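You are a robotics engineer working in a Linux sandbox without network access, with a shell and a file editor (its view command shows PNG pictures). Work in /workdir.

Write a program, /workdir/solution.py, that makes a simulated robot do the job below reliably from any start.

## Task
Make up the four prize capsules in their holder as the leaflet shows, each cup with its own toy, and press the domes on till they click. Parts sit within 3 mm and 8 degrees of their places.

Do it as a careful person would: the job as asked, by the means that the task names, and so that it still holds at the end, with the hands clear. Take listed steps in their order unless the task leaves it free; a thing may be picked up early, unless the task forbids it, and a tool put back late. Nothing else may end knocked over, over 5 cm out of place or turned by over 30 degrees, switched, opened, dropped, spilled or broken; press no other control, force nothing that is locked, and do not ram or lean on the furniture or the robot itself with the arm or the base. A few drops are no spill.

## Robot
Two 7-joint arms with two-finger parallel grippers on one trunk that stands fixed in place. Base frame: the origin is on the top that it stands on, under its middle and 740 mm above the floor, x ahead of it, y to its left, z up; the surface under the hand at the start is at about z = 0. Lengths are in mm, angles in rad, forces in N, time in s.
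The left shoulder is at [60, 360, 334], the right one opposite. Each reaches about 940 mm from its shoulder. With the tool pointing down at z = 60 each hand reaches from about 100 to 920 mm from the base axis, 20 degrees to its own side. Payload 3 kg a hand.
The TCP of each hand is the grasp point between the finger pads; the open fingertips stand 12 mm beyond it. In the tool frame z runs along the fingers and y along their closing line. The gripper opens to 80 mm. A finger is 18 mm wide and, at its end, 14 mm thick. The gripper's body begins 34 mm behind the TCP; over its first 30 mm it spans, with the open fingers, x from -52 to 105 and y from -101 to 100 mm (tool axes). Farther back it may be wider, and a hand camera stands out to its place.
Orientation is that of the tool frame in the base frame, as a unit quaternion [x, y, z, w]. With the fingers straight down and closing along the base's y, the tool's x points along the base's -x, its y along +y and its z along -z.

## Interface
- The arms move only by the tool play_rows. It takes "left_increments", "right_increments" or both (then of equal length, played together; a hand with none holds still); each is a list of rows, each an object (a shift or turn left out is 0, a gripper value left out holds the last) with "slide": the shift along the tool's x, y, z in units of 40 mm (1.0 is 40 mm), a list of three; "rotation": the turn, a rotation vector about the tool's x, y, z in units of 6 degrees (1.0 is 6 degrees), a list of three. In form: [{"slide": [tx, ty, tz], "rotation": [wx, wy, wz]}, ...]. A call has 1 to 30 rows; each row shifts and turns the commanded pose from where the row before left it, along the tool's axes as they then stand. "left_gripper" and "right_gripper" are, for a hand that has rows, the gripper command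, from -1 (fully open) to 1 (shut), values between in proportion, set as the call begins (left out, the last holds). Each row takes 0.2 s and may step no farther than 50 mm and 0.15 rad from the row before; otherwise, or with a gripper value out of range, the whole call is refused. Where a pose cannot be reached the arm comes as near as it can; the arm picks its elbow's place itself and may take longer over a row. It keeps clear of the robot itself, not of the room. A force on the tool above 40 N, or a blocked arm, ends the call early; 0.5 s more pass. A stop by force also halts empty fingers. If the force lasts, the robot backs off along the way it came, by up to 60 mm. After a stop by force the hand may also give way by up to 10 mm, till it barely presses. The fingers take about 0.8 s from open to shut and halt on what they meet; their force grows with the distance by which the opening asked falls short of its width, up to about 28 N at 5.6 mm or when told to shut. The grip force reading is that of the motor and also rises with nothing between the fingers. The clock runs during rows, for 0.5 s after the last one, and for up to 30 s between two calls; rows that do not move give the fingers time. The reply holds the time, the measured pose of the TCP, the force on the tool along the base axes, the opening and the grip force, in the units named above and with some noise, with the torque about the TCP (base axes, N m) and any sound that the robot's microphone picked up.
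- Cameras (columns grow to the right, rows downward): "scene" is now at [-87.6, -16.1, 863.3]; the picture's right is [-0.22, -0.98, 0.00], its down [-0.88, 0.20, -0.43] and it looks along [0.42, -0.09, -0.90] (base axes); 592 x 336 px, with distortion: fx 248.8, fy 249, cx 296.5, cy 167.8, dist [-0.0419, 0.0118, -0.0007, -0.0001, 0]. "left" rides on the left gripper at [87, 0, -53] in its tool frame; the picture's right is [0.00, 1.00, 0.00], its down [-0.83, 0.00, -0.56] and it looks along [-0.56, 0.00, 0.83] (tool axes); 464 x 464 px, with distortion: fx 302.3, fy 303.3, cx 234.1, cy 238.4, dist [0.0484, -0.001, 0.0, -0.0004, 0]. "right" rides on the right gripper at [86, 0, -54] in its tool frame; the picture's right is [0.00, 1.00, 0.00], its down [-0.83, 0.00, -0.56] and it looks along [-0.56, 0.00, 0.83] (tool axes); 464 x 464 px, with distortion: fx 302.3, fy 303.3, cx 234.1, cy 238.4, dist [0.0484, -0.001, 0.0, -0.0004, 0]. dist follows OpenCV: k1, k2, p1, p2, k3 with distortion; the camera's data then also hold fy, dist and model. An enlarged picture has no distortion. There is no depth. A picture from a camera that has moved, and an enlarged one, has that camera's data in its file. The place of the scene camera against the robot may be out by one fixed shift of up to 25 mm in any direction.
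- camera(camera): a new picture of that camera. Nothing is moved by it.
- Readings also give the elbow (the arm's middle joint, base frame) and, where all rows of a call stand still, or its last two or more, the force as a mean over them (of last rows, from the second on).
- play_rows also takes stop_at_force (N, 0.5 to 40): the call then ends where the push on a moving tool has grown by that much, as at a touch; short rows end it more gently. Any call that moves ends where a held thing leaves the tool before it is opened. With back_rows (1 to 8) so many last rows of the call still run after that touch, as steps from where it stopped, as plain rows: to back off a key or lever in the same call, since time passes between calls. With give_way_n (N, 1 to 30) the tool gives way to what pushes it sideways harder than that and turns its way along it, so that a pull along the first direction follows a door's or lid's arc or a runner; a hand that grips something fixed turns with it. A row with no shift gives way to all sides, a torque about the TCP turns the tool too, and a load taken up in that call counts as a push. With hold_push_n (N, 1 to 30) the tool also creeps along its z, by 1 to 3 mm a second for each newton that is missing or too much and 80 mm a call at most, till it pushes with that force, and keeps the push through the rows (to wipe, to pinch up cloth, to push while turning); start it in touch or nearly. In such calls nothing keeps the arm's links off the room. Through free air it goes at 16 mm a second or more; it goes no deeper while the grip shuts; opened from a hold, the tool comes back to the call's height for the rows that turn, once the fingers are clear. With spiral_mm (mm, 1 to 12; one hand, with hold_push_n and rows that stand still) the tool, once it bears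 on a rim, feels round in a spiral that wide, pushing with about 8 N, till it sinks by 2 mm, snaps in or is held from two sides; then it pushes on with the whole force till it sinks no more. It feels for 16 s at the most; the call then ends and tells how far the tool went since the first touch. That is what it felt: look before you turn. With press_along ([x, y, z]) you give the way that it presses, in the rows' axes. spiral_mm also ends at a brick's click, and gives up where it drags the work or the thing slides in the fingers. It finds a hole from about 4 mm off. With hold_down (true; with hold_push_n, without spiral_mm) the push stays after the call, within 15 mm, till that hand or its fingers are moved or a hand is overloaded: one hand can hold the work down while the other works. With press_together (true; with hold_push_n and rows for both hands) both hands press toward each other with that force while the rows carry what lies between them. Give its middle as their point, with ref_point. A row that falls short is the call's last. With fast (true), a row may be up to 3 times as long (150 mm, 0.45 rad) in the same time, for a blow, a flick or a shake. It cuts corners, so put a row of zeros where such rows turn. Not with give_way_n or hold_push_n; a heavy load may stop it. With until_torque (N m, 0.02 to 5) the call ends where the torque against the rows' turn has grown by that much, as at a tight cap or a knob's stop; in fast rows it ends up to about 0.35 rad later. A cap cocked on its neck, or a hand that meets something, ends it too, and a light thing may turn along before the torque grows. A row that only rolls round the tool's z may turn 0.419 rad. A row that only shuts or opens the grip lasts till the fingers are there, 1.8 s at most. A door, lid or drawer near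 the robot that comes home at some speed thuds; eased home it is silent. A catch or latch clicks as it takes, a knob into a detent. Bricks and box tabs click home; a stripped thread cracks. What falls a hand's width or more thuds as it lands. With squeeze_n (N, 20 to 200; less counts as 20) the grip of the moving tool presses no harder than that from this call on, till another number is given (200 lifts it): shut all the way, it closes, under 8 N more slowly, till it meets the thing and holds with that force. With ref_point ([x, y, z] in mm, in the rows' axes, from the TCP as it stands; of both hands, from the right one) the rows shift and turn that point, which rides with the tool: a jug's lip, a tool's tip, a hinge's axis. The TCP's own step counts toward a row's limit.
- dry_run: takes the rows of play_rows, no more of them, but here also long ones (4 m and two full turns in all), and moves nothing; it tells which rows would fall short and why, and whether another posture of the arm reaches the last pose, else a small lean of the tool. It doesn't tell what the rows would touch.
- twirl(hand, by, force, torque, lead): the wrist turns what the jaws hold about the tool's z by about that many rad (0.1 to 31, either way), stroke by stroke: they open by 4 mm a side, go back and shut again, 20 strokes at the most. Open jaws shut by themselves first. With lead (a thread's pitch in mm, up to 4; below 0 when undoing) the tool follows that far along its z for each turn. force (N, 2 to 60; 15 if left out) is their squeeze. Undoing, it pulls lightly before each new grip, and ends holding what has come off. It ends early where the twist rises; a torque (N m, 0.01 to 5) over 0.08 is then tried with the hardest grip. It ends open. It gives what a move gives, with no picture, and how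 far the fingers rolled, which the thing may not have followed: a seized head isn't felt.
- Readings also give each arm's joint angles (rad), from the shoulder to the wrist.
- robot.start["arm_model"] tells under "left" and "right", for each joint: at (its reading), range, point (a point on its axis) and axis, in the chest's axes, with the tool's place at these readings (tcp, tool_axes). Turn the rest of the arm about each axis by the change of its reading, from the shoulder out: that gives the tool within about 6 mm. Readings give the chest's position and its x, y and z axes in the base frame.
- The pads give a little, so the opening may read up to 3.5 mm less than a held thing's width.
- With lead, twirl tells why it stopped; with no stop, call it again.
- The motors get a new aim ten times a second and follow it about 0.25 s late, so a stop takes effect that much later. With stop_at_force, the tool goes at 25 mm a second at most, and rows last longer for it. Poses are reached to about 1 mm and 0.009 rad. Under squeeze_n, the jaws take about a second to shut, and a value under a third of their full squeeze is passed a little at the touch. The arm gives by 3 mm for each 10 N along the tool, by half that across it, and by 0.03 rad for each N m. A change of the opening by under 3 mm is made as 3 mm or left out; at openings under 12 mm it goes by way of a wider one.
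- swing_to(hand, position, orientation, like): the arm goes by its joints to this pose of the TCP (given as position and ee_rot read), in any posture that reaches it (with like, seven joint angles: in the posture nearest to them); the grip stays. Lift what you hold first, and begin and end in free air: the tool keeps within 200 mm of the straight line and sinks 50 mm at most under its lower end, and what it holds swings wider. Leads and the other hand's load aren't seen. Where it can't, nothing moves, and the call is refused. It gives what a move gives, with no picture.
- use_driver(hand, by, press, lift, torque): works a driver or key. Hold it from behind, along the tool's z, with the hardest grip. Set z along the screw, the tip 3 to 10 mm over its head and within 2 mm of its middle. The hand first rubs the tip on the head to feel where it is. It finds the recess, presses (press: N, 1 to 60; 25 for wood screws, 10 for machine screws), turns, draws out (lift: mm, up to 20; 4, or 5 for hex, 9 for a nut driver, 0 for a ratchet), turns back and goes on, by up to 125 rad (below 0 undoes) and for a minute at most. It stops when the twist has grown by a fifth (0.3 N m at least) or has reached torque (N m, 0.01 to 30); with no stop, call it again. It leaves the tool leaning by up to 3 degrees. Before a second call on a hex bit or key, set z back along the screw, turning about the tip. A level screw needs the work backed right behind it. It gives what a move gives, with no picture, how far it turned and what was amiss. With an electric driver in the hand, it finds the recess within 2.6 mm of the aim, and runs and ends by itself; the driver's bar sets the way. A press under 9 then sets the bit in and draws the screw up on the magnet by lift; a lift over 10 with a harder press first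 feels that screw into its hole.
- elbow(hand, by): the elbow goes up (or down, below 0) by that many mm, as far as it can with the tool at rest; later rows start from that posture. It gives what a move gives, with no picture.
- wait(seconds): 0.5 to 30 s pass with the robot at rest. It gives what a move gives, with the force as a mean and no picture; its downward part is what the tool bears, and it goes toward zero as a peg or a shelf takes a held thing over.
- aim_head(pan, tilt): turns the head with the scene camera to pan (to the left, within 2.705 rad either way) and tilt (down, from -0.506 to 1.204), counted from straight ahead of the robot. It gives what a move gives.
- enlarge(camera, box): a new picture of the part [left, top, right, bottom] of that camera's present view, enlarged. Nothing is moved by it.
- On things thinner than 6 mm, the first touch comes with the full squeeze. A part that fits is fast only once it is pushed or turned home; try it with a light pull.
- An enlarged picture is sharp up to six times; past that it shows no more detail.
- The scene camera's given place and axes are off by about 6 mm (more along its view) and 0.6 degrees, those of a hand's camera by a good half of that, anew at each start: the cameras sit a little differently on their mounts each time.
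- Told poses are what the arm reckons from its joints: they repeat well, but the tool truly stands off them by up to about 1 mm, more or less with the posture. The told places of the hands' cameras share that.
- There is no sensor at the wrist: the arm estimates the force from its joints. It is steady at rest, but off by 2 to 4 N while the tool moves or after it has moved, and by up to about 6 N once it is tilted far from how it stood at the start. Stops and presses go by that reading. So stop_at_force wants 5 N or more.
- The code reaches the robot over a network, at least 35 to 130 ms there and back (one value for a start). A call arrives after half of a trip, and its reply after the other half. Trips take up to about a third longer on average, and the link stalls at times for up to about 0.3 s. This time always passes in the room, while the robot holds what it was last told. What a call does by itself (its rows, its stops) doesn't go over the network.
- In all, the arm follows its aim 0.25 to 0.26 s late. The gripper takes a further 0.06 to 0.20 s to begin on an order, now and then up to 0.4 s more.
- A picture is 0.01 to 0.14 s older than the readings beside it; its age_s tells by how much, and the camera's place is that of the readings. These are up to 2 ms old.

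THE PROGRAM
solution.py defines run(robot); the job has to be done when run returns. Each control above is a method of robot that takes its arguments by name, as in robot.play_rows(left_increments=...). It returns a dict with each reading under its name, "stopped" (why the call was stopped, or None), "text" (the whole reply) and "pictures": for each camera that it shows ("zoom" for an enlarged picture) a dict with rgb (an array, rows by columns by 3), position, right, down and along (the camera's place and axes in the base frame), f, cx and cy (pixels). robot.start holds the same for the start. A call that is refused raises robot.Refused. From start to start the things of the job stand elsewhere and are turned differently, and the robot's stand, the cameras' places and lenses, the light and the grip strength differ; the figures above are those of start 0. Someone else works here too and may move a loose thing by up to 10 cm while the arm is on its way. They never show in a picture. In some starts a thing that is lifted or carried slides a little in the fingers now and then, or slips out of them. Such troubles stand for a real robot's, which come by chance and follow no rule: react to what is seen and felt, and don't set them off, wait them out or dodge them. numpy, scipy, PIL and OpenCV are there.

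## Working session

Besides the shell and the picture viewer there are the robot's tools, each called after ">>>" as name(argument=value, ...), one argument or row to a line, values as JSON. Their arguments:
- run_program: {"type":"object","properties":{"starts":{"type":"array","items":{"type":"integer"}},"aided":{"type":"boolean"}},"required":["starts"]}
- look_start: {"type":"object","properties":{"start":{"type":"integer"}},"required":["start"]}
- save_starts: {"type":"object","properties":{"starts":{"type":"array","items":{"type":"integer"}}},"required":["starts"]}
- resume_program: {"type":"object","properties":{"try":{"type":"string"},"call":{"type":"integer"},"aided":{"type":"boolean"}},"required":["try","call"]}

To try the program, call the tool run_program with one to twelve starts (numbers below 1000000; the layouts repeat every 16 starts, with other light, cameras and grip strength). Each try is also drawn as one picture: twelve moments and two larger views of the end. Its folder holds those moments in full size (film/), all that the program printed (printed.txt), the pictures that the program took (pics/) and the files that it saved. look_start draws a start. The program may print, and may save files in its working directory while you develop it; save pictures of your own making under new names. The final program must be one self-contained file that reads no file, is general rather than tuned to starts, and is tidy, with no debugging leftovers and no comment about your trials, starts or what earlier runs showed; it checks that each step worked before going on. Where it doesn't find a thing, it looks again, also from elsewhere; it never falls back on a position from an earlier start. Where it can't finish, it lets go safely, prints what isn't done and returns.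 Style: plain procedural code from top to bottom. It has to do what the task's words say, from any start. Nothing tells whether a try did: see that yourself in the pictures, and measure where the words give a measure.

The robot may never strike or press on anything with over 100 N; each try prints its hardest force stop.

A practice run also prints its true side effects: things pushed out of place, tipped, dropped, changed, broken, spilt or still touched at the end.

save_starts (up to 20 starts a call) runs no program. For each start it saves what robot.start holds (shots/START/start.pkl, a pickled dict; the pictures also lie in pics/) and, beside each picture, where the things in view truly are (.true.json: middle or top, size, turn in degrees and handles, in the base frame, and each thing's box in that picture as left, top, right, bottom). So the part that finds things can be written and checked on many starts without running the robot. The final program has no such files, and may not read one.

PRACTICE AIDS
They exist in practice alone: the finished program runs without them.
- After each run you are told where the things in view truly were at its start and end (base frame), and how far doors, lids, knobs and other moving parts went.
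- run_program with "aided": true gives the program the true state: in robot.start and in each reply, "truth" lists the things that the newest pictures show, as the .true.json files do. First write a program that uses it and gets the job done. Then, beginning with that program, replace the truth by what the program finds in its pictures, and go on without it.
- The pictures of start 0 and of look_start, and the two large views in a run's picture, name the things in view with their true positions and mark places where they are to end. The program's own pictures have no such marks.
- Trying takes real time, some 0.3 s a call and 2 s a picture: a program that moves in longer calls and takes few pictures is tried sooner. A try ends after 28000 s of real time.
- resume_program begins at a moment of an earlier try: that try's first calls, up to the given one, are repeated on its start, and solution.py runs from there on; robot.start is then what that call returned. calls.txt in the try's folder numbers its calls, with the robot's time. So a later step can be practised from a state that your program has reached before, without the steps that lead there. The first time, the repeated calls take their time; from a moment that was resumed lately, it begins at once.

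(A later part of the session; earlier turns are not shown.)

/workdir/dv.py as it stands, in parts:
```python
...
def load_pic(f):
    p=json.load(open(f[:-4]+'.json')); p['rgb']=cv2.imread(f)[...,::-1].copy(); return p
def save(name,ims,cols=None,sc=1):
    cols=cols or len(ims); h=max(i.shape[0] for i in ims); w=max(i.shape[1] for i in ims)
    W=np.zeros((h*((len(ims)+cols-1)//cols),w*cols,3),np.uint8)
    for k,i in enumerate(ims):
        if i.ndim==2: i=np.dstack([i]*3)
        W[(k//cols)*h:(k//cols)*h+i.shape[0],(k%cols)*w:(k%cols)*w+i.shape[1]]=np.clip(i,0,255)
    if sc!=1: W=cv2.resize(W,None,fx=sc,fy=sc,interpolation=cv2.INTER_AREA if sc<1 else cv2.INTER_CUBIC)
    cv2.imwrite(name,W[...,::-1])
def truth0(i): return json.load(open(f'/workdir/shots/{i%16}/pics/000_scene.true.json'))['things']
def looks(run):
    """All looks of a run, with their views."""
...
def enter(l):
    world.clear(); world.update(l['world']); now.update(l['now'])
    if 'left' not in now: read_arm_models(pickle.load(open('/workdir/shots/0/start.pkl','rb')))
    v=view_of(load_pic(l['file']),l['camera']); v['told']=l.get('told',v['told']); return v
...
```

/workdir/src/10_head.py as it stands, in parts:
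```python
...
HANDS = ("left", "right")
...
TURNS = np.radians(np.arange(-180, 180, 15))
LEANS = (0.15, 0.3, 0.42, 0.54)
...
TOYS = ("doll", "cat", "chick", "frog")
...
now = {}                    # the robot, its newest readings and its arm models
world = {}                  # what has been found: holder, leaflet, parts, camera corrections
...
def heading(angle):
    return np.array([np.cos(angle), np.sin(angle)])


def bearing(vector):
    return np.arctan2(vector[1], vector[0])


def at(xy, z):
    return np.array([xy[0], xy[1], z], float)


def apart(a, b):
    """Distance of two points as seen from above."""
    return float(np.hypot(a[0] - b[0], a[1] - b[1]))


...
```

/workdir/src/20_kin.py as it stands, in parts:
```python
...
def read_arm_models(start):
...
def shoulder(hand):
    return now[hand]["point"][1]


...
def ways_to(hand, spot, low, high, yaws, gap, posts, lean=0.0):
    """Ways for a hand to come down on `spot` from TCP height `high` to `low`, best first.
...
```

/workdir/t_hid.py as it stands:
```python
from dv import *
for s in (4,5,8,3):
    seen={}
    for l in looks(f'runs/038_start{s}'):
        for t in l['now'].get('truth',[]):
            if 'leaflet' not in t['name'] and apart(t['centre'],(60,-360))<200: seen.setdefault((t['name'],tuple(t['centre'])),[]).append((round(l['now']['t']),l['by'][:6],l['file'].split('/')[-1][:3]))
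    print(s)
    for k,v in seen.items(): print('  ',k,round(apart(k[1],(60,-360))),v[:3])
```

View /workdir/start0/pics/000_scene.png

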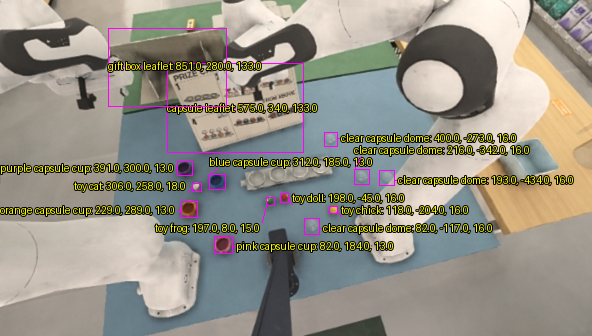

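```bash
cd /workdir && for s in 3 4 5 8; do echo "== $s"; grep -E "searched|loose|NOTE|route None|refused|BRING" runs/038_start$s/trace.txt | cut -c1-220 | head -20; done; python3 t_hid.py
```

```text
== 3
[54] searched [ 230.04 -169.88] [(0.8783391, 'pink cup', array([180.54, -79.88])), (0.0, 'blue cup', array([470.04,  70.12])), (0.0015218267, 'orange cup', array([ 254.04, -249.38])), (0.96282804, 'purple cup', array([ 4
[63] searched [229.76 170.12] [(0.019151114, 'pink cup', array([238.76, 129.62])), (0.91101265, 'blue cup', array([312.26, 155.12])), (0.9974885, 'orange cup', array([313.76, 339.62])), (0.0, 'purple cup', array([469.76,
[67] searched [ 430.04 -449.88] [(0.0, 'pink cup', array([ 670.04, -209.88])), (0.0, 'blue cup', array([ 670.04, -209.88])), (0.006769602, 'orange cup', array([ 310.04, -503.88])), (0.0, 'purple cup', array([ 670.04, -20
[74] searched [429.76 450.12] [(0.0, 'pink cup', array([669.76, 690.12])), (0.0, 'blue cup', array([669.76, 690.12])), (0.0, 'orange cup', array([669.76, 690.12])), (0.0, 'purple cup', array([669.76, 690.12])), (0.0, 'do
[83] searched [  40.04 -629.88] [(0.0, 'pink cup', array([ 280.04, -389.88])), (0.0, 'blue cup', array([ 280.04, -389.88])), (0.0001258475, 'orange cup', array([ -21.46, -788.88])), (0.0, 'purple cup', array([ 280.04, -3
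[95] searched [ 39.76 630.12] [(0.0, 'pink cup', array([279.76, 870.12])), (0.0, 'blue cup', array([279.76, 870.12])), (0.0, 'orange cup', array([279.76, 870.12])), (0.0, 'purple cup', array([279.76, 870.12])), (0.0, 'do
[102] searched [ 430.04 -129.88] [(1.519447e-17, 'pink cup', array([443.54,  30.62])), (5.6059953e-18, 'blue cup', array([416.54,  -0.88])), (3.469447e-17, 'orange cup', array([ 601.04, -300.88])), (0.73971057, 'purple c
[111] searched [429.76 130.12] [(1.5233307e-17, 'pink cup', array([434.26,  -4.88])), (0.5445543, 'blue cup', array([311.26, 157.12])), (0.00685205, 'orange cup', array([353.26, 317.62])), (0.0, 'purple cup', array([669.
[111] loose [('pink cup', array([180.54, -79.88])), ('cat', array([ 239.04, -270.38])), ('dome', array([ 282.54, -201.38])), ('blue cup', array([312.26, 155.12])), ('orange cup', array([313.76, 339.62])), ('doll', array(
[344] BRING OUT {'name': 'cat', 'seat': 1, 'foot': array([ 203.83, -235.22,    0.  ]), 'face': None, 'failed': [4.381312966877316]} left 0 33.2
[354] NOTE grip failed cat True 0.0 [ 0.46 -0.5   1.1 ]
[368] refused it found no way there; nothing moved
[387] BRING OUT {'name': 'cat', 'seat': 1, 'foot': array([ 203.41, -233.28,    0.  ]), 'face': None, 'failed': [4.381312966877316, -2.8797932657906435]} left 0 34.31
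[396] NOTE grip failed cat True 0.0 [ 0.59 -0.31  1.4 ]
[426] BRING OUT {'name': 'cat', 'seat': 1, 'foot': array([ 203.08, -226.97,    0.  ]), 'face': None, 'failed': [4.381312966877316, -2.8797932657906435, -2.8797932657906435]} left 0 38.72
[435] NOTE grip failed cat True 0.0 [0.06 0.06 1.3 ]
[466] BRING OUT {'name': 'cat', 'seat': 1, 'foot': array([ 198.96, -233.83,    0.  ]), 'face': None, 'failed': [4.381312966877316, -2.8797932657906435, -2.8797932657906435, -2.8797932657906435]} left 0 30.87
[476] NOTE grip failed cat True 0.2 [0.27 0.07 1.3 ]
[508] BRING OUT {'name': 'cat', 'seat': 1, 'foot': array([ 197.81, -231.6 ,    0.  ]), 'face': None, 'failed': [4.381312966877316, -2.8797932657906435, -2.8797932657906435, -2.8797932657906435, -2.8797932657906435]} left
[518] NOTE grip failed cat True 0.0 [ 0.02 -0.13  1.  ]
== 4
[53] searched [ 229.8 -170.3] [(0.006302287, 'pink cup', array([ 265.8, -120.8])), (0.0, 'blue cup', array([469.8,  69.7])), (0.99430776, 'orange cup', array([ 427.8, -101.3])), (0.0, 'purple cup', array([469.8,  69.7]))
[62] searched [229.8 169.7] [(0.62566453, 'pink cup', array([462.3, 115.7])), (0.004435776, 'blue cup', array([216.3,  30.2])), (0.0017230053, 'orange cup', array([268.8,   1.7])), (0.84768486, 'purple cup', array([175.8
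[66] searched [ 429.8 -450.3] [(0.0, 'pink cup', array([ 669.8, -210.3])), (0.0, 'blue cup', array([ 669.8, -210.3])), (0.0, 'orange cup', array([ 669.8, -210.3])), (5.677707e-20, 'purple cup', array([ 581.3, -406.8])), 
[73] searched [429.8 449.7] [(0.0, 'pink cup', array([669.8, 689.7])), (0.0, 'blue cup', array([669.8, 689.7])), (0.0, 'orange cup', array([669.8, 689.7])), (0.0, 'purple cup', array([669.8, 689.7])), (0.0, 'doll', array
[83] searched [  39.8 -630.3] [(0.0, 'pink cup', array([ 279.8, -390.3])), (0.0, 'blue cup', array([ 279.8, -390.3])), (1.9164655e-16, 'orange cup', array([  48.8, -736.8])), (0.0, 'purple cup', array([ 279.8, -390.3])),
[96] searched [ 39.8 629.7] [(0.0, 'pink cup', array([279.8, 869.7])), (0.0, 'blue cup', array([279.8, 869.7])), (0.0, 'orange cup', array([279.8, 869.7])), (0.0, 'purple cup', array([279.8, 869.7])), (0.0, 'doll', array
[103] searched [ 429.8 -130.3] [(7.158762e-18, 'pink cup', array([ 423.8, -103.3])), (4.798949e-18, 'blue cup', array([ 408.8, -137.8])), (0.9999273, 'orange cup', array([ 429.8, -101.8])), (2.7537397e-18, 'purple cup', 
[106] searched [429.8 129.7] [(0.95845217, 'pink cup', array([473.3, 117.7])), (0.0, 'blue cup', array([669.8, 369.7])), (1.4207739e-17, 'orange cup', array([398.3, -17.3])), (0.0, 'purple cup', array([669.8, 369.7])), (
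[106] loose [('blue cup', array([175.,   3.])), ('doll', array([ 258.3, -125.3])), ('cat', array([273.3, -20.3])), ('frog', array([ 235.8, -204.8])), ('dome', array([171.3, -99.8])), ('dome', array([ 279.3, -383.3])), ('
[195] BRING OUT {'name': 'purple cup', 'seat': 3, 'foot': array([175.8, 262.7,   0. ]), 'face': None, 'failed': []} right 0.42 24.06
[338] searched [ 229.8 -170.3] [(0.06774605, 'pink cup', array([381.3, -27.8])), (0.10715382, 'blue cup', array([381.3, -89.3])), (0.25688195, 'orange cup', array([ 379.8, -173.3])), (0.19909427, 'purple cup', array([ 37
[347] searched [229.8 169.7] [(0.040478338, 'pink cup', array([381.3,   7.7])), (0.0, 'blue cup', array([469.8, 409.7])), (0.0, 'orange cup', array([469.8, 409.7])), (0.0, 'purple cup', array([469.8, 409.7])), (2.4286129
[351] searched [ 429.8 -450.3] [(0.0, 'pink cup', array([ 669.8, -210.3])), (0.0, 'blue cup', array([ 669.8, -210.3])), (0.0, 'orange cup', array([ 669.8, -210.3])), (4.3207085e-20, 'purple cup', array([ 570.8, -426.3]))
[358] searched [429.8 449.7] [(0.0, 'pink cup', array([669.8, 689.7])), (0.0, 'blue cup', array([669.8, 689.7])), (0.0, 'orange cup', array([669.8, 689.7])), (0.0, 'purple cup', array([669.8, 689.7])), (0.0, 'doll', arra
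[368] searched [  39.8 -630.3] [(0.0, 'pink cup', array([ 279.8, -390.3])), (0.0, 'blue cup', array([ 279.8, -390.3])), (1.8974374e-16, 'orange cup', array([ 222.8, -747.3])), (0.0, 'purple cup', array([ 279.8, -390.3]))
[381] searched [ 39.8 629.7] [(0.0, 'pink cup', array([279.8, 869.7])), (0.0, 'blue cup', array([279.8, 869.7])), (0.0, 'orange cup', array([279.8, 869.7])), (0.0, 'purple cup', array([279.8, 869.7])), (0.0, 'doll', arra
[388] searched [ 429.8 -130.3] [(7.7006114e-18, 'pink cup', array([ 429.8, -100.3])), (0.08088097, 'blue cup', array([380.3, -83.8])), (9.1801424e-17, 'orange cup', array([ 440.3, -172.3])), (1.0750219e-16, 'purple cup',
[390] searched [429.8 129.7] [(0.0, 'pink cup', array([669.8, 369.7])), (0.0, 'blue cup', array([669.8, 369.7])), (1.6093778e-17, 'orange cup', array([408.8, -27.8])), (0.0, 'purple cup', array([669.8, 369.7])), (1.10337
[390] NOTE stuck chick it can't be found
[457] searched [ 229.8 -170.3] [(0.06686707, 'pink cup', array([381.3, -29.3])), (0.10024268, 'blue cup', array([ 381.3, -108.8])), (0.2553214, 'orange cup', array([ 379.8, -173.3])), (0.116102636, 'purple cup', array([ 
== 5
[66] searched [ 230.04 -169.88] [(0.023386229, 'pink cup', array([ 444.54, -190.88])), (0.0, 'blue cup', array([470.04,  70.12])), (0.013133473, 'orange cup', array([ 461.04, -190.88])), (0.6828079, 'purple cup', array([
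[74] searched [229.76 170.12] [(0.8613465, 'pink cup', array([219.26, 194.12])), (0.9468329, 'blue cup', array([427.76,  72.62])), (0.9996133, 'orange cup', array([321.26, 125.12])), (0.0, 'purple cup', array([469.76, 41
[78] searched [ 430.04 -449.88] [(0.0, 'pink cup', array([ 670.04, -209.88])), (0.0, 'blue cup', array([ 670.04, -209.88])), (0.0, 'orange cup', array([ 670.04, -209.88])), (1.1710378e-19, 'purple cup', array([ 569.54, -
[85] searched [429.76 450.12] [(0.0, 'pink cup', array([669.76, 690.12])), (0.0, 'blue cup', array([669.76, 690.12])), (0.0, 'orange cup', array([669.76, 690.12])), (0.0, 'purple cup', array([669.76, 690.12])), (0.0, 'do
[96] searched [  40.04 -629.88] [(0.0, 'pink cup', array([ 280.04, -389.88])), (0.0, 'blue cup', array([ 280.04, -389.88])), (0.0, 'orange cup', array([ 280.04, -389.88])), (0.0, 'purple cup', array([ 280.04, -389.88])),
[109] searched [ 39.76 630.12] [(0.0, 'pink cup', array([279.76, 870.12])), (0.0, 'blue cup', array([279.76, 870.12])), (0.0, 'orange cup', array([279.76, 870.12])), (0.0, 'purple cup', array([279.76, 870.12])), (0.0, 'd
[117] searched [ 430.04 -129.88] [(0.014801843, 'pink cup', array([ 451.04, -188.38])), (0.20117249, 'blue cup', array([440.54,  41.12])), (0.009706492, 'orange cup', array([ 463.04, -201.88])), (2.1665233e-18, 'purple c
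[120] searched [429.76 130.12] [(1.0916452e-19, 'pink cup', array([420.76, -18.38])), (0.6796037, 'blue cup', array([428.26,  73.12])), (0.5381513, 'orange cup', array([321.76, 128.62])), (0.0, 'purple cup', array([669.7
[120] loose [('purple cup', array([ 251.04, -148.88])), ('cat', array([ 129.54, -207.38])), ('chick', array([ 192.54, -334.88])), ('dome', array([ 243.54, -261.38])), ('pink cup', array([219.26, 194.12])), ('orange cup',
[318] BRING OUT {'name': 'chick', 'seat': 2, 'foot': array([ 192.54, -334.88,    0.  ]), 'face': None, 'failed': []} left 0.42 7.97
[604] searched [ 230.04 -169.88] [(0.026747972, 'pink cup', array([ 300.54, -109.88])), (0.046113048, 'blue cup', array([ 300.54, -184.88])), (0.04509359, 'orange cup', array([ 381.54, -256.88])), (0.10430305, 'purple cu
[604] NOTE stuck dome no arm can get to it
[604] NOTE stuck dome no arm can get to it
[604] NOTE stuck dome no arm can get to it
== 8
[63] searched [ 230.04 -169.98] [(0.023185099, 'pink cup', array([ 429.54, -295.98])), (0.0, 'blue cup', array([470.04,  70.02])), (0.085044414, 'orange cup', array([ 429.54, -289.98])), (0.7218897, 'purple cup', array([
[71] searched [229.76 170.02] [(0.63963896, 'pink cup', array([147.26, 131.02])), (0.0, 'blue cup', array([469.76, 410.02])), (0.0026131875, 'orange cup', array([300.26,  86.02])), (0.48725942, 'purple cup', array([387.2
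[75] searched [ 430.04 -449.98] [(0.0, 'pink cup', array([ 670.04, -209.98])), (0.0, 'blue cup', array([ 670.04, -209.98])), (2.9712106e-17, 'orange cup', array([ 616.04, -536.98])), (4.3667175e-19, 'purple cup', array([
[82] searched [429.76 450.02] [(0.0, 'pink cup', array([669.76, 690.02])), (0.0, 'blue cup', array([669.76, 690.02])), (0.0, 'orange cup', array([669.76, 690.02])), (0.0, 'purple cup', array([669.76, 690.02])), (0.0, 'do
[90] searched [  40.04 -629.98] [(0.0, 'pink cup', array([ 280.04, -389.98])), (0.0, 'blue cup', array([ 280.04, -389.98])), (0.0, 'orange cup', array([ 280.04, -389.98])), (0.0, 'purple cup', array([ 280.04, -389.98])),
[103] searched [ 39.76 630.02] [(0.0, 'pink cup', array([279.76, 870.02])), (0.0, 'blue cup', array([279.76, 870.02])), (0.0, 'orange cup', array([279.76, 870.02])), (0.0, 'purple cup', array([279.76, 870.02])), (0.0, 'd
[113] searched [ 430.04 -129.98] [(0.012706144, 'pink cup', array([ 436.04, -294.98])), (0.0665501, 'blue cup', array([527.54,  51.52])), (0.025206119, 'orange cup', array([ 434.54, -293.48])), (0.5058098, 'purple cup', 
[115] searched [429.76 130.02] [(0.0, 'pink cup', array([669.76, 370.02])), (0.851725, 'blue cup', array([531.76,  76.02])), (0.0, 'orange cup', array([669.76, 370.02])), (0.425483, 'purple cup', array([396.76,  -6.48]))
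[115] loose [('orange cup', array([146.5,  34.5])), ('purple cup', array([390.54, -15.48])), ('chick', array([ 239.04, -252.48])), ('dome', array([ 182.04, -394.98])), ('cat', array([297.26,  75.52])), ('frog', array([ 2
[410] NOTE stuck dome no arm can get to it
[474] NOTE stuck dome no arm can get to it
[474] NOTE stuck dome no arm can get to it
[474] NOTE stuck dome no arm can get to it
[474] NOTE stuck dome no arm can get to it
[474] NOTE stuck dome no arm can get to it
4
   ('toy chick', (188.0, -503.0, 16.0)) 192 [(570, 'sight', '407')]
5
   ('toy cat', (130.0, -204.0, 18.0)) 171 [(12, 'head_v', '009'), (12, 'head_v', '010'), (12, 'head_v', '011')]
   ('toy chick', (194.0, -335.0, 16.0)) 136 [(12, 'head_v', '009'), (12, 'head_v', '010'), (12, 'head_v', '011')]
   ('clear capsule dome', (135.0, -504.0, 16.0)) 162 [(284, 'sight', '210'), (286, 'sight', '213'), (318, 'sight', '237')]
8
   ('clear capsule dome', (182.0, -385.0, 16.0)) 125 [(10, 'head_v', '008'), (10, 'head_v', '009'), (10, 'head_v', '010')]
3
   ('toy cat', (235.0, -264.0, 18.0)) 200 [(12, 'head_v', '009'), (12, 'head_v', '010'), (12, 'head_v', '011')]
   ('clear capsule dome', (130.0, -475.0, 16.0)) 135 [(288, 'sight', '214'), (308, 'put_in', '229'), (320, 'sight', '242')]
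   ('toy cat', (203.0, -233.0, 12.0)) 191 [(308, 'put_in', '229'), (312, 'head_v', '232'), (312, 'head_v', '233')]
   ('toy cat', (202.0, -231.0, 12.0)) 192 [(368, 'sight', '274'), (368, 'measur', '275'), (375, 'sight', '280')]
   ('toy cat', (201.0, -228.0, 12.0)) 193 [(411, 'sight', '304'), (411, 'measur', '305'), (418, 'sight', '308')]
   ('toy cat', (197.0, -232.0, 12.0)) 187 [(448, 'sight', '329'), (448, 'measur', '330'), (454, 'sight', '333')]
   ('toy cat', (196.0, -230.0, 12.0)) 188 [(489, 'sight', '356'), (489, 'measur', '357'), (494, 'sight', '362')]
   ('toy cat', (196.0, -227.0, 11.0)) 190 [(532, 'sight', '387'), (532, 'measur', '388'), (537, 'sight', '391')]
   ('toy cat', (193.0, -221.0, 12.0)) 192 [(576, 'sight', '415'), (576, 'measur', '416'), (582, 'sight', '421')]
   ('toy cat', (192.0, -221.0, 12.0)) 192 [(618, 'sight', '444'), (618, 'measur', '445'), (622, 'sight', '448')]
   ('toy cat', (191.0, -217.0, 12.0)) 194 [(658, 'sight', '471'), (658, 'measur', '472'), (664, 'sight', '476')]
   ('toy cat', (191.0, -221.0, 12.0)) 191 [(702, 'sight', '499'), (702, 'measur', '500'), (704, 'sight', '502')]
   ('toy cat', (190.0, -214.0, 12.0)) 195 [(930, 'sight', '649'), (930, 'measur', '650'), (935, 'sight', '654')]
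   ('toy cat', (190.0, -216.0, 12.0)) 194 [(970, 'sight', '676'), (970, 'measur', '677'), (976, 'sight', '680')]
   ('toy cat', (191.0, -220.0, 12.0)) 192 [(1010, 'sight', '704'), (1010, 'measur', '705'), (1015, 'sight', '708')]
   ('toy cat', (191.0, -224.0, 12.0)) 189 [(1050, 'sight', '731'), (1050, 'measur', '732'), (1056, 'sight', '736')]
   ('toy cat', (192.0, -227.0, 12.0)) 187 [(1091, 'sight', '757'), (1091, 'measur', '758'), (1098, 'sight', '764')]
   ('toy cat', (193.0, -233.0, 12.0)) 184 [(1133, 'sight', '785'), (1133, 'measur', '786'), (1139, 'sight', '790')]
   ('toy cat', (193.0, -234.0, 12.0)) 183 [(1174, 'sight', '812'), (1174, 'measur', '813'), (1180, 'sight', '817')]
   ('toy cat', (192.0, -232.0, 12.0)) 184 [(1215, 'sight', '840'), (1215, 'measur', '841'), (1222, 'sight', '845')]
   ('toy cat', (192.0, -231.0, 11.0)) 185 [(1261, 'sight', '868'), (1261, 'measur', '869'), (1267, 'measur', '873')]
   ('toy cat', (191.0, -230.0, 12.0)) 185 [(1503, 'sight', '103'), (1503, 'measur', '104'), (1509, 'sight', '104')]
   ('toy cat', (191.0, -229.0, 12.0)) 185 [(1544, 'sight', '106'), (1544, 'measur', '106'), (1550, 'sight', '107')]
   ('toy cat', (191.0, -233.0, 12.0)) 182 [(1585, 'sight', '109'), (1585, 'measur', '109'), (1605, 'sight', '110')]
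   ('toy cat', (191.0, -241.0, 11.0)) 177 [(1641, 'sight', '112'), (1641, 'measur', '112'), (1647, 'sight', '112')]
   ('toy cat', (185.0, -241.0, 12.0)) 173 [(1669, 'head_v', '114'), (1669, 'head_v', '114'), (1669, 'head_v', '114')]
   ('toy cat', (185.0, -242.0, 12.0)) 172 [(1695, 'head_v', '116'), (1695, 'head_v', '116'), (1695, 'head_v', '116')]
   ('toy cat', (175.0, -244.0, 11.0)) 163 [(1726, 'head_v', '119'), (1726, 'head_v', '119'), (1726, 'head_v', '119')]
   ('toy cat', (163.0, -244.0, 11.0)) 155 [(1763, 'head_v', '122'), (1763, 'head_v', '122'), (1763, 'head_v', '122')]
   ('toy cat', (152.0, -243.0, 11.0)) 149 [(1794, 'head_v', '124'), (1794, 'head_v', '124'), (1794, 'head_v', '124')]
```

```bash
cd /workdir && cat t_reach.py; cat > t_all.py <<'E'
from dv import *
for s in range(16):
    T=truth0(s)
    print(s,' '.join('%s(%d,%d)'%(t['name'].split()[0][:3] if 'cup' in t['name'] else t['name'].split()[-1][:3],t['centre'][0],t['centre'][1]) for t in T if 'leaflet' not in t['name']), len([t for t in T if 'leaflet' not in t['name']]))
E
python3 t_all.py
```

```text
from dv import *
import dv
dv.trace=lambda *a:None
from multiprocessing import Pool
def one(i):
    out=[]
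    s=pickle.load(open(f'shots/{i}/start.pkl','rb')); now.update(s); read_arm_models(s)
    T=json.load(open(f'shots/{i}/pics/000_scene.true.json'))['things']
    l=[t for t in T if t['name']=='capsule leaflet'][0]; a=np.radians(l['yaw']); ac=at(heading(a),0); back=at(heading(a+np.pi/2),0)
    world['leaflet']=(at(l['centre'],0)-96*back,ac,back*0.45+UP*0.893)
    world['holder']=np.array([335,l['centre'][1]-20,0.])
    P=[t for t in T if 'leaflet' not in t['name']]
    nm=lambda t:t['name'].replace('capsule ','').replace('toy ','').replace('clear ','')
    world['loose']=[(nm(t),np.array(t['centre'][:2])) for t in P]
    for k,t in enumerate(P):
        name=nm(t); seat=k//2 if k<8 else k-8
        world['tops']=[{'cup':38,'dome':66}.get(kind_of(name),51)]*4
        for h in HANDS: q=parked_posture(h,-0.38*np.sign(shoulder(h)[1])); now[h+'_joint angles']=q; now[h+'_position']=forward(h,q)[2][0]; now[h]['load']=0
        part=dict(name=name,seat=seat%4,foot=at(t['centre'],0),face=np.radians(t['yaw']-90) if name in TOYS else None,failed=[])
        plans=carry_plans(part,[])
        if not plans:
            continue; out.append(f"{i} {name} {t['centre']} no plan; any {len(W)} {W and W[0]['lean']}"); continue
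        pick,drops=plans[0]; h=pick['hand']; now[other(h)+'_joint angles']=parked_posture(other(h),drops[0]['facing']); now[h]['load']=SIZES[kind_of(name)][3]
        t0=time.time(); r=[]
        for d in drops[:15:3]:
            r.append(find_route(h,pick['posture'],d['posture']))
            if r[-1]: break
        n=r[-1] and sum(len(in_stages(h,a,b)) for a,b in zip([pick['posture']]+r[-1],r[-1]))
        if len(r)>1 or not r[0] or n>3: out.append(f"{i} {name} {t['centre']} routes {[x and len(x) for x in r]} {n} {time.time()-t0:.1f}s {pick['posture']} {drops[0]['posture']}")
    return out
with Pool(2) as p:
    for o in p.imap(one,range(16)):
        if o: print('\n'.join(o))
0 pin(82,184) dol(198,-45) blu(312,185) cat(306,258) ora(229,289) chi(118,-204) pur(391,300) fro(197,8) dom(216,-342) dom(400,-273) dom(82,-117) dom(193,-434) 12
1 pin(233,306) dol(262,-239) blu(210,135) cat(176,-242) ora(445,-29) chi(367,-490) pur(210,-93) fro(405,-182) dom(428,-462) dom(284,-431) dom(395,-591) 11
2 pin(413,207) dol(412,-326) blu(484,336) cat(473,81) ora(241,124) chi(222,-39) pur(283,261) fro(481,134) dom(262,-409) dom(175,-198) dom(448,-25) dom(406,-538) 12
3 pin(180,-80) dol(229,125) blu(310,155) cat(235,-264) ora(314,339) chi(282,-512) pur(444,-117) fro(93,215) dom(447,-353) dom(273,-200) dom(447,-255) 11
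4 pin(472,117) dol(256,-126) blu(175,4) cat(269,-25) ora(429,-102) pur(175,261) fro(239,-208) dom(277,-377) dom(438,-273) dom(173,-101) dom(377,-432) 11
5 pin(217,192) dol(441,-195) blu(428,73) cat(130,-204) ora(318,124) chi(194,-335) pur(248,-148) fro(439,-41) dom(433,-486) dom(244,-263) dom(442,-336) 11
6 pin(377,467) dol(435,416) blu(432,145) cat(226,79) ora(150,227) chi(410,349) pur(246,299) fro(250,-82) dom(246,192) dom(157,-221) dom(434,-230) dom(115,-72) 12
7 pin(283,445) dol(212,161) blu(449,266) cat(245,-6) ora(453,88) chi(245,66) pur(194,247) fro(90,-152) dom(340,-482) dom(284,-253) dom(465,-270) dom(259,-104) 12
8 pin(146,130) dol(427,-299) blu(529,77) cat(292,79) ora(144,32) chi(240,-253) pur(393,-8) dom(416,-388) dom(467,-677) 9
9 pin(436,61) dol(87,92) blu(304,311) cat(140,227) ora(211,64) chi(273,-109) pur(219,150) fro(185,-166) dom(430,-20) dom(311,-425) dom(434,-104) dom(323,-295) 12
10 pin(257,98) dol(469,-59) blu(320,425) cat(456,64) ora(436,255) chi(422,-129) pur(189,218) fro(148,38) dom(425,-420) dom(173,-211) dom(267,-167) dom(269,-301) 12
11 pin(423,281) dol(333,-154) blu(433,142) cat(473,38) ora(44,148) chi(203,173) pur(511,379) fro(450,-31) dom(209,58) dom(256,-274) dom(404,-189) dom(117,-177) 12
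12 pin(241,226) dol(253,-387) blu(336,318) cat(432,-223) ora(435,86) chi(264,-124) pur(110,47) fro(185,-26) dom(455,-288) dom(435,-114) dom(160,-190) 11
13 pin(81,93) dol(318,-171) blu(444,70) cat(518,377) ora(433,288) chi(408,150) pur(246,430) fro(234,263) dom(425,-132) dom(185,-147) dom(153,-53) dom(359,-323) 12
14 pin(434,398) dol(253,74) blu(134,115) cat(421,-197) ora(69,217) chi(233,-138) pur(471,305) fro(183,-90) dom(183,-209) dom(275,-467) dom(434,-33) dom(391,-345) 12
15 pin(399,330) dol(425,107) blu(92,183) cat(397,402) ora(208,142) chi(264,35) pur(189,278) fro(438,238) dom(428,5) dom(251,-258) dom(390,-211) dom(248,-392) 12
```

```bash
cd /workdir && cat > t_x.py <<'E'
from dv import *
L=looks('runs/038_start8')
S=[l for l in L if l['by']=='search_by_hand'][:8]
ims=[load_pic(l['file'])['rgb'] for l in S]
print([i.shape for i in ims][:1])
save('tmp.png',ims,4,0.7)
l=[l for l in looks('runs/038_start3') if l['now']['t']>360 and l['by']=='sight'][0]
print([t for t in l['now']['truth'] if 'cat' in t['name']])
print(now.get('right',None) is None)
enter(l); print(now['right']['range'], now['left']['range'])
E
python3 t_x.py
```

```text
[(464, 464, 3)]
[{'name': 'toy cat', 'centre': [202.0, -231.0, 12.0], 'size': [24.0, 24.0, 35.0], 'yaw': -100.0, 'tilt': 92, 'foot_top_z': [-6.0, 29.0]}]
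True
[[-2.86  2.86]
 [-1.73  1.73]
 [-2.86  2.86]
 [ 0.1   3.04]
 [-2.86  2.86]
 [-0.58  3.12]
 [-3.65  2.08]] [[-2.86  2.86]
 [-1.73  1.73]
 [-2.86  2.86]
 [ 0.1   3.04]
 [-2.86  2.86]
 [-0.58  3.12]
 [-3.65  2.08]]
```

View /workdir/tmp.png

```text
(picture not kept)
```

```bash
cd /workdir && cat > t_near.py <<'E'
from dv import *
import dv
dv.trace=lambda *a:None
s=pickle.load(open('shots/8/start.pkl','rb')); now.update(s); read_arm_models(s)
world.update(holder=np.array([335,0,0.]),loose=[],tops=[21]*4)
t0=time.time()
for spot in [(150,-550),(230,-170),(40,-630),(430,-450)]:
    W=[w for h in HANDS for yaw in TURNS[::2] for w in ways_to(h,np.array(spot)-120*heading(yaw),240,240,np.array([yaw]),80,[])]
    W.sort(key=lambda w:w['cost'])
    print(spot,len(W),[(w['hand'][0],round(np.degrees(w['yaw'])),round(w['cost'],1)) for w in W[:8]],round(time.time()-t0,1))
for foot in [(182,-385),(130,-475),(135,-504),(136,-604),(194,-335),(100,-480),(160,-440),(188,-503)]:
    foot=at(foot,0); facing=bearing(shoulder('right')[:2]-foot[:2]); out=[]
    for short in (0,7,13):
      for lean in (0,)+LEANS:
        for aside in (0,-.35,.35):
            yaw=facing+aside
            p=foot+at(-(10*lean+short)*heading(yaw),13.5+8*lean)
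            for h in HANDS:
                W=ways_to(h,p[:2],p[2],59,np.array([yaw]),68,[],lean)
                if W: out.append((short,lean,aside,h[0],round(W[0]['cost'],1),round(W[0]['own'])))
    print(foot[:2],round(apart(foot,shoulder('right'))),len(out),out[:7])
E
python3 t_near.py
```

```text
(150, -550) 18 [('r', 90, np.float64(0.6)), ('r', 120, np.float64(0.8)), ('r', 120, np.float64(0.8)), ('r', 90, np.float64(1.1)), ('r', 150, np.float64(1.3)), ('r', 60, np.float64(1.5)), ('r', 120, np.float64(1.6)), ('r', 90, np.float64(1.8))] 0.5
(230, -170) 65 [('r', -150, np.float64(0.0)), ('r', -180, np.float64(0.0)), ('l', 120, np.float64(0.0)), ('l', 150, np.float64(0.0)), ('l', -180, np.float64(0.0)), ('l', -60, np.float64(0.0)), ('l', -90, np.float64(0.0)), ('l', -150, np.float64(0.0))] 1.2
(40, -630) 32 [('r', 60, np.float64(0.0)), ('r', 30, np.float64(0.0)), ('r', 90, np.float64(0.4)), ('r', 30, np.float64(0.9)), ('r', 60, np.float64(0.9)), ('r', 90, np.float64(0.9)), ('r', 120, np.float64(1.1)), ('r', 0, np.float64(1.2))] 1.8
(430, -450) 77 [('r', 90, np.float64(0.0)), ('r', 60, np.float64(0.0)), ('r', 120, np.float64(0.0)), ('r', 150, np.float64(0.0)), ('l', -60, np.float64(0.2)), ('l', -90, np.float64(0.4)), ('r', -90, np.float64(0.5)), ('r', -180, np.float64(0.8))] 2.5
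[ 182. -385.] 124 6 [(7, 0.42, 0, 'r', np.float64(9.0), 5), (7, 0.42, -0.35, 'r', np.float64(8.7), 4), (7, 0.42, 0.35, 'r', np.float64(8.7), 4), (13, 0.42, 0, 'r', np.float64(8.7), 11), (13, 0.42, -0.35, 'r', np.float64(8.4), 10), (13, 0.42, 0.35, 'r', np.float64(8.4), 10)]
[ 130. -475.] 135 15 [(0, 0.42, 0, 'r', np.float64(8.8), 8), (0, 0.42, -0.35, 'r', np.float64(8.5), 8), (0, 0.42, 0.35, 'r', np.float64(8.5), 8), (7, 0.3, 0, 'r', np.float64(7.7), 5), (7, 0.3, -0.35, 'r', np.float64(7.6), 5), (7, 0.3, 0.35, 'r', np.float64(7.6), 5), (7, 0.42, 0, 'r', np.float64(8.4), 15)]
[ 135. -504.] 162 26 [(0, 0, -0.35, 'r', np.float64(8.1), 4), (0, 0, 0.35, 'r', np.float64(8.1), 4), (0, 0.15, 0, 'r', np.float64(6.9), 13), (0, 0.15, -0.35, 'r', np.float64(6.6), 15), (0, 0.15, 0.35, 'r', np.float64(6.6), 15), (0, 0.3, 0, 'r', np.float64(6.5), 26), (0, 0.3, -0.35, 'r', np.float64(6.1), 26)]
[ 136. -604.] 256 36 [(0, 0, 0, 'r', np.float64(5.0), 95), (0, 0, -0.35, 'r', np.float64(5.0), 97), (0, 0, 0.35, 'r', np.float64(5.0), 97), (0, 0.15, 0, 'r', np.float64(6.1), 106), (0, 0.15, -0.35, 'r', np.float64(5.9), 108), (0, 0.15, 0.35, 'r', np.float64(5.9), 108), (0, 0.3, 0, 'r', np.float64(2.0), 100)]
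[ 194. -335.] 136 30 [(0, 0.42, 0, 'l', np.float64(2.0), 10), (0, 0.42, 0, 'r', np.float64(8.7), 10), (0, 0.42, -0.35, 'l', np.float64(2.1), 7), (0, 0.42, -0.35, 'r', np.float64(8.4), 9), (0, 0.42, 0.35, 'l', np.float64(2.0), 9), (0, 0.42, 0.35, 'r', np.float64(8.4), 9), (7, 0.3, 0, 'l', np.float64(2.9), 6)]
[ 100. -480.] 126 9 [(7, 0.42, 0, 'r', np.float64(8.9), 7), (7, 0.42, -0.35, 'r', np.float64(8.6), 6), (7, 0.42, 0.35, 'r', np.float64(8.6), 6), (13, 0.3, 0, 'r', np.float64(7.9), 3), (13, 0.3, -0.35, 'r', np.float64(7.8), 2), (13, 0.3, 0.35, 'r', np.float64(7.8), 2), (13, 0.42, 0, 'r', np.float64(8.6), 13)]
[ 160. -440.] 128 9 [(7, 0.42, 0, 'r', np.float64(8.8), 8), (7, 0.42, -0.35, 'r', np.float64(8.5), 8), (7, 0.42, 0.35, 'r', np.float64(8.5), 8), (13, 0.3, 0, 'r', np.float64(7.8), 4), (13, 0.3, -0.35, 'r', np.float64(7.6), 4), (13, 0.3, 0.35, 'r', np.float64(7.6), 4), (13, 0.42, 0, 'r', np.float64(8.5), 14)]
[ 188. -503.] 192 28 [(0, 0, 0, 'r', np.float64(5.2), 31), (0, 0, -0.35, 'r', np.float64(5.2), 33), (0, 0, 0.35, 'r', np.float64(5.2), 33), (0, 0.15, 0, 'r', np.float64(5.3), 43), (0, 0.15, -0.35, 'r', np.float64(5.2), 44), (0, 0.15, 0.35, 'r', np.float64(5.2), 44), (0, 0.3, 0, 'r', np.float64(6.9), 55)]
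```

```bash
cd /workdir && grep -E "^\[60[0-9]\]" runs/038_start5/trace.txt | grep -v swing | cut -c1-900 | tail -9; grep -E "=====" runs/038_start8/trace.txt | tail -8;  grep -E "^\[[0-9]+\] loose" runs/038_start8/trace.txt | sed 's/array//g' | cut -c1-600
```

```text
[604] searched [ 230.04 -169.88] [(0.026747972, 'pink cup', array([ 300.54, -109.88])), (0.046113048, 'blue cup', array([ 300.54, -184.88])), (0.04509359, 'orange cup', array([ 381.54, -256.88])), (0.10430305, 'purple cup', array([ 380.04, -346.88])), (0.020618126, 'doll', array([ 381.54, -268.88])), (0.22862415, 'cat', array([300.54, -79.88])), (9.7959036e-17, 'chick', array([356.04, -40.88])), (0.04589781, 'frog', array([ 380.04, -378.38])), (1.2136369, 'dome', array([ 383.04, -204.38])), (0.80953556, 'dome', array([ 387.54, -300.38])), (0.7134433, 'dome', array([ 392.04, -106.88])), (0.20546934, 'dome', array([ 285.54, -106.88])), (0.14867133, 'dome', array([  95.04, -253.88])), (0.14049096, 'dome', array([ 431.04, -376.88]))]
[604] ===== dome 3 [ 387.54 -300.38    0.  ]
[604] NOTE stuck dome no arm can get to it
[604] ===== dome 3 [ 383.04 -204.38    0.  ]
[604] NOTE stuck dome no arm can get to it
[604] ===== dome 3 [ 392.04 -106.88    0.  ]
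[604] NOTE stuck dome no arm can get to it
[604] route 2
[410] ===== dome 1 [ 181. -381.    0.]
[410] ===== dome 2 [ 136.04 -604.48    0.  ]
[418] ===== dome 2 [ 469. -684.    0.]
[474] ===== dome 3 [ 181. -381.    0.]
[474] ===== dome 1 [ 181. -381.    0.]
[474] ===== dome 3 [ 179.5 -382.5    0. ]
[474] ===== dome 1 [ 179.5 -382.5    0. ]
[474] ===== dome 3 [ 179.5 -382.5    0. ]
[115] loose [('orange cup', ([146.5,  34.5])), ('purple cup', ([390.54, -15.48])), ('chick', ([ 239.04, -252.48])), ('dome', ([ 182.04, -394.98])), ('cat', ([297.26,  75.52])), ('frog', ([ 254.54, -505.48])), ('dome', ([ 416.54, -386.98])), ('dome', ([ 469.04, -680.98])), ('dome', ([ 136.04, -604.48])), ('doll', ([ 427.04, -299.48])), ('blue cup', ([531.76,  76.02]))]
```

```bash
cd /workdir && cat > t_x.py <<'E'
from dv import *
ims=[]
L=looks('runs/038_start2')+looks('runs/038_start7')
for toy in TOYS:
    S=[l for l in L if l['by']=='measure' and l['part'] and l['part']['name']==toy and l['from']=='come_over']
    ims+= [load_pic(l['file'])['rgb'] for l in (S[0],S[-1])]
L=looks('runs/038_start3')
S=[l for l in L if l['by']=='measure' and l['part'] and l['part']['name']=='cat' and l['now']['t']>360]
ims+=[load_pic(l['file'])['rgb'] for l in S[:16:2]]
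save('tmp.png',ims,8,0.42)
E
python3 t_x.py
```

```text
(no output)
```

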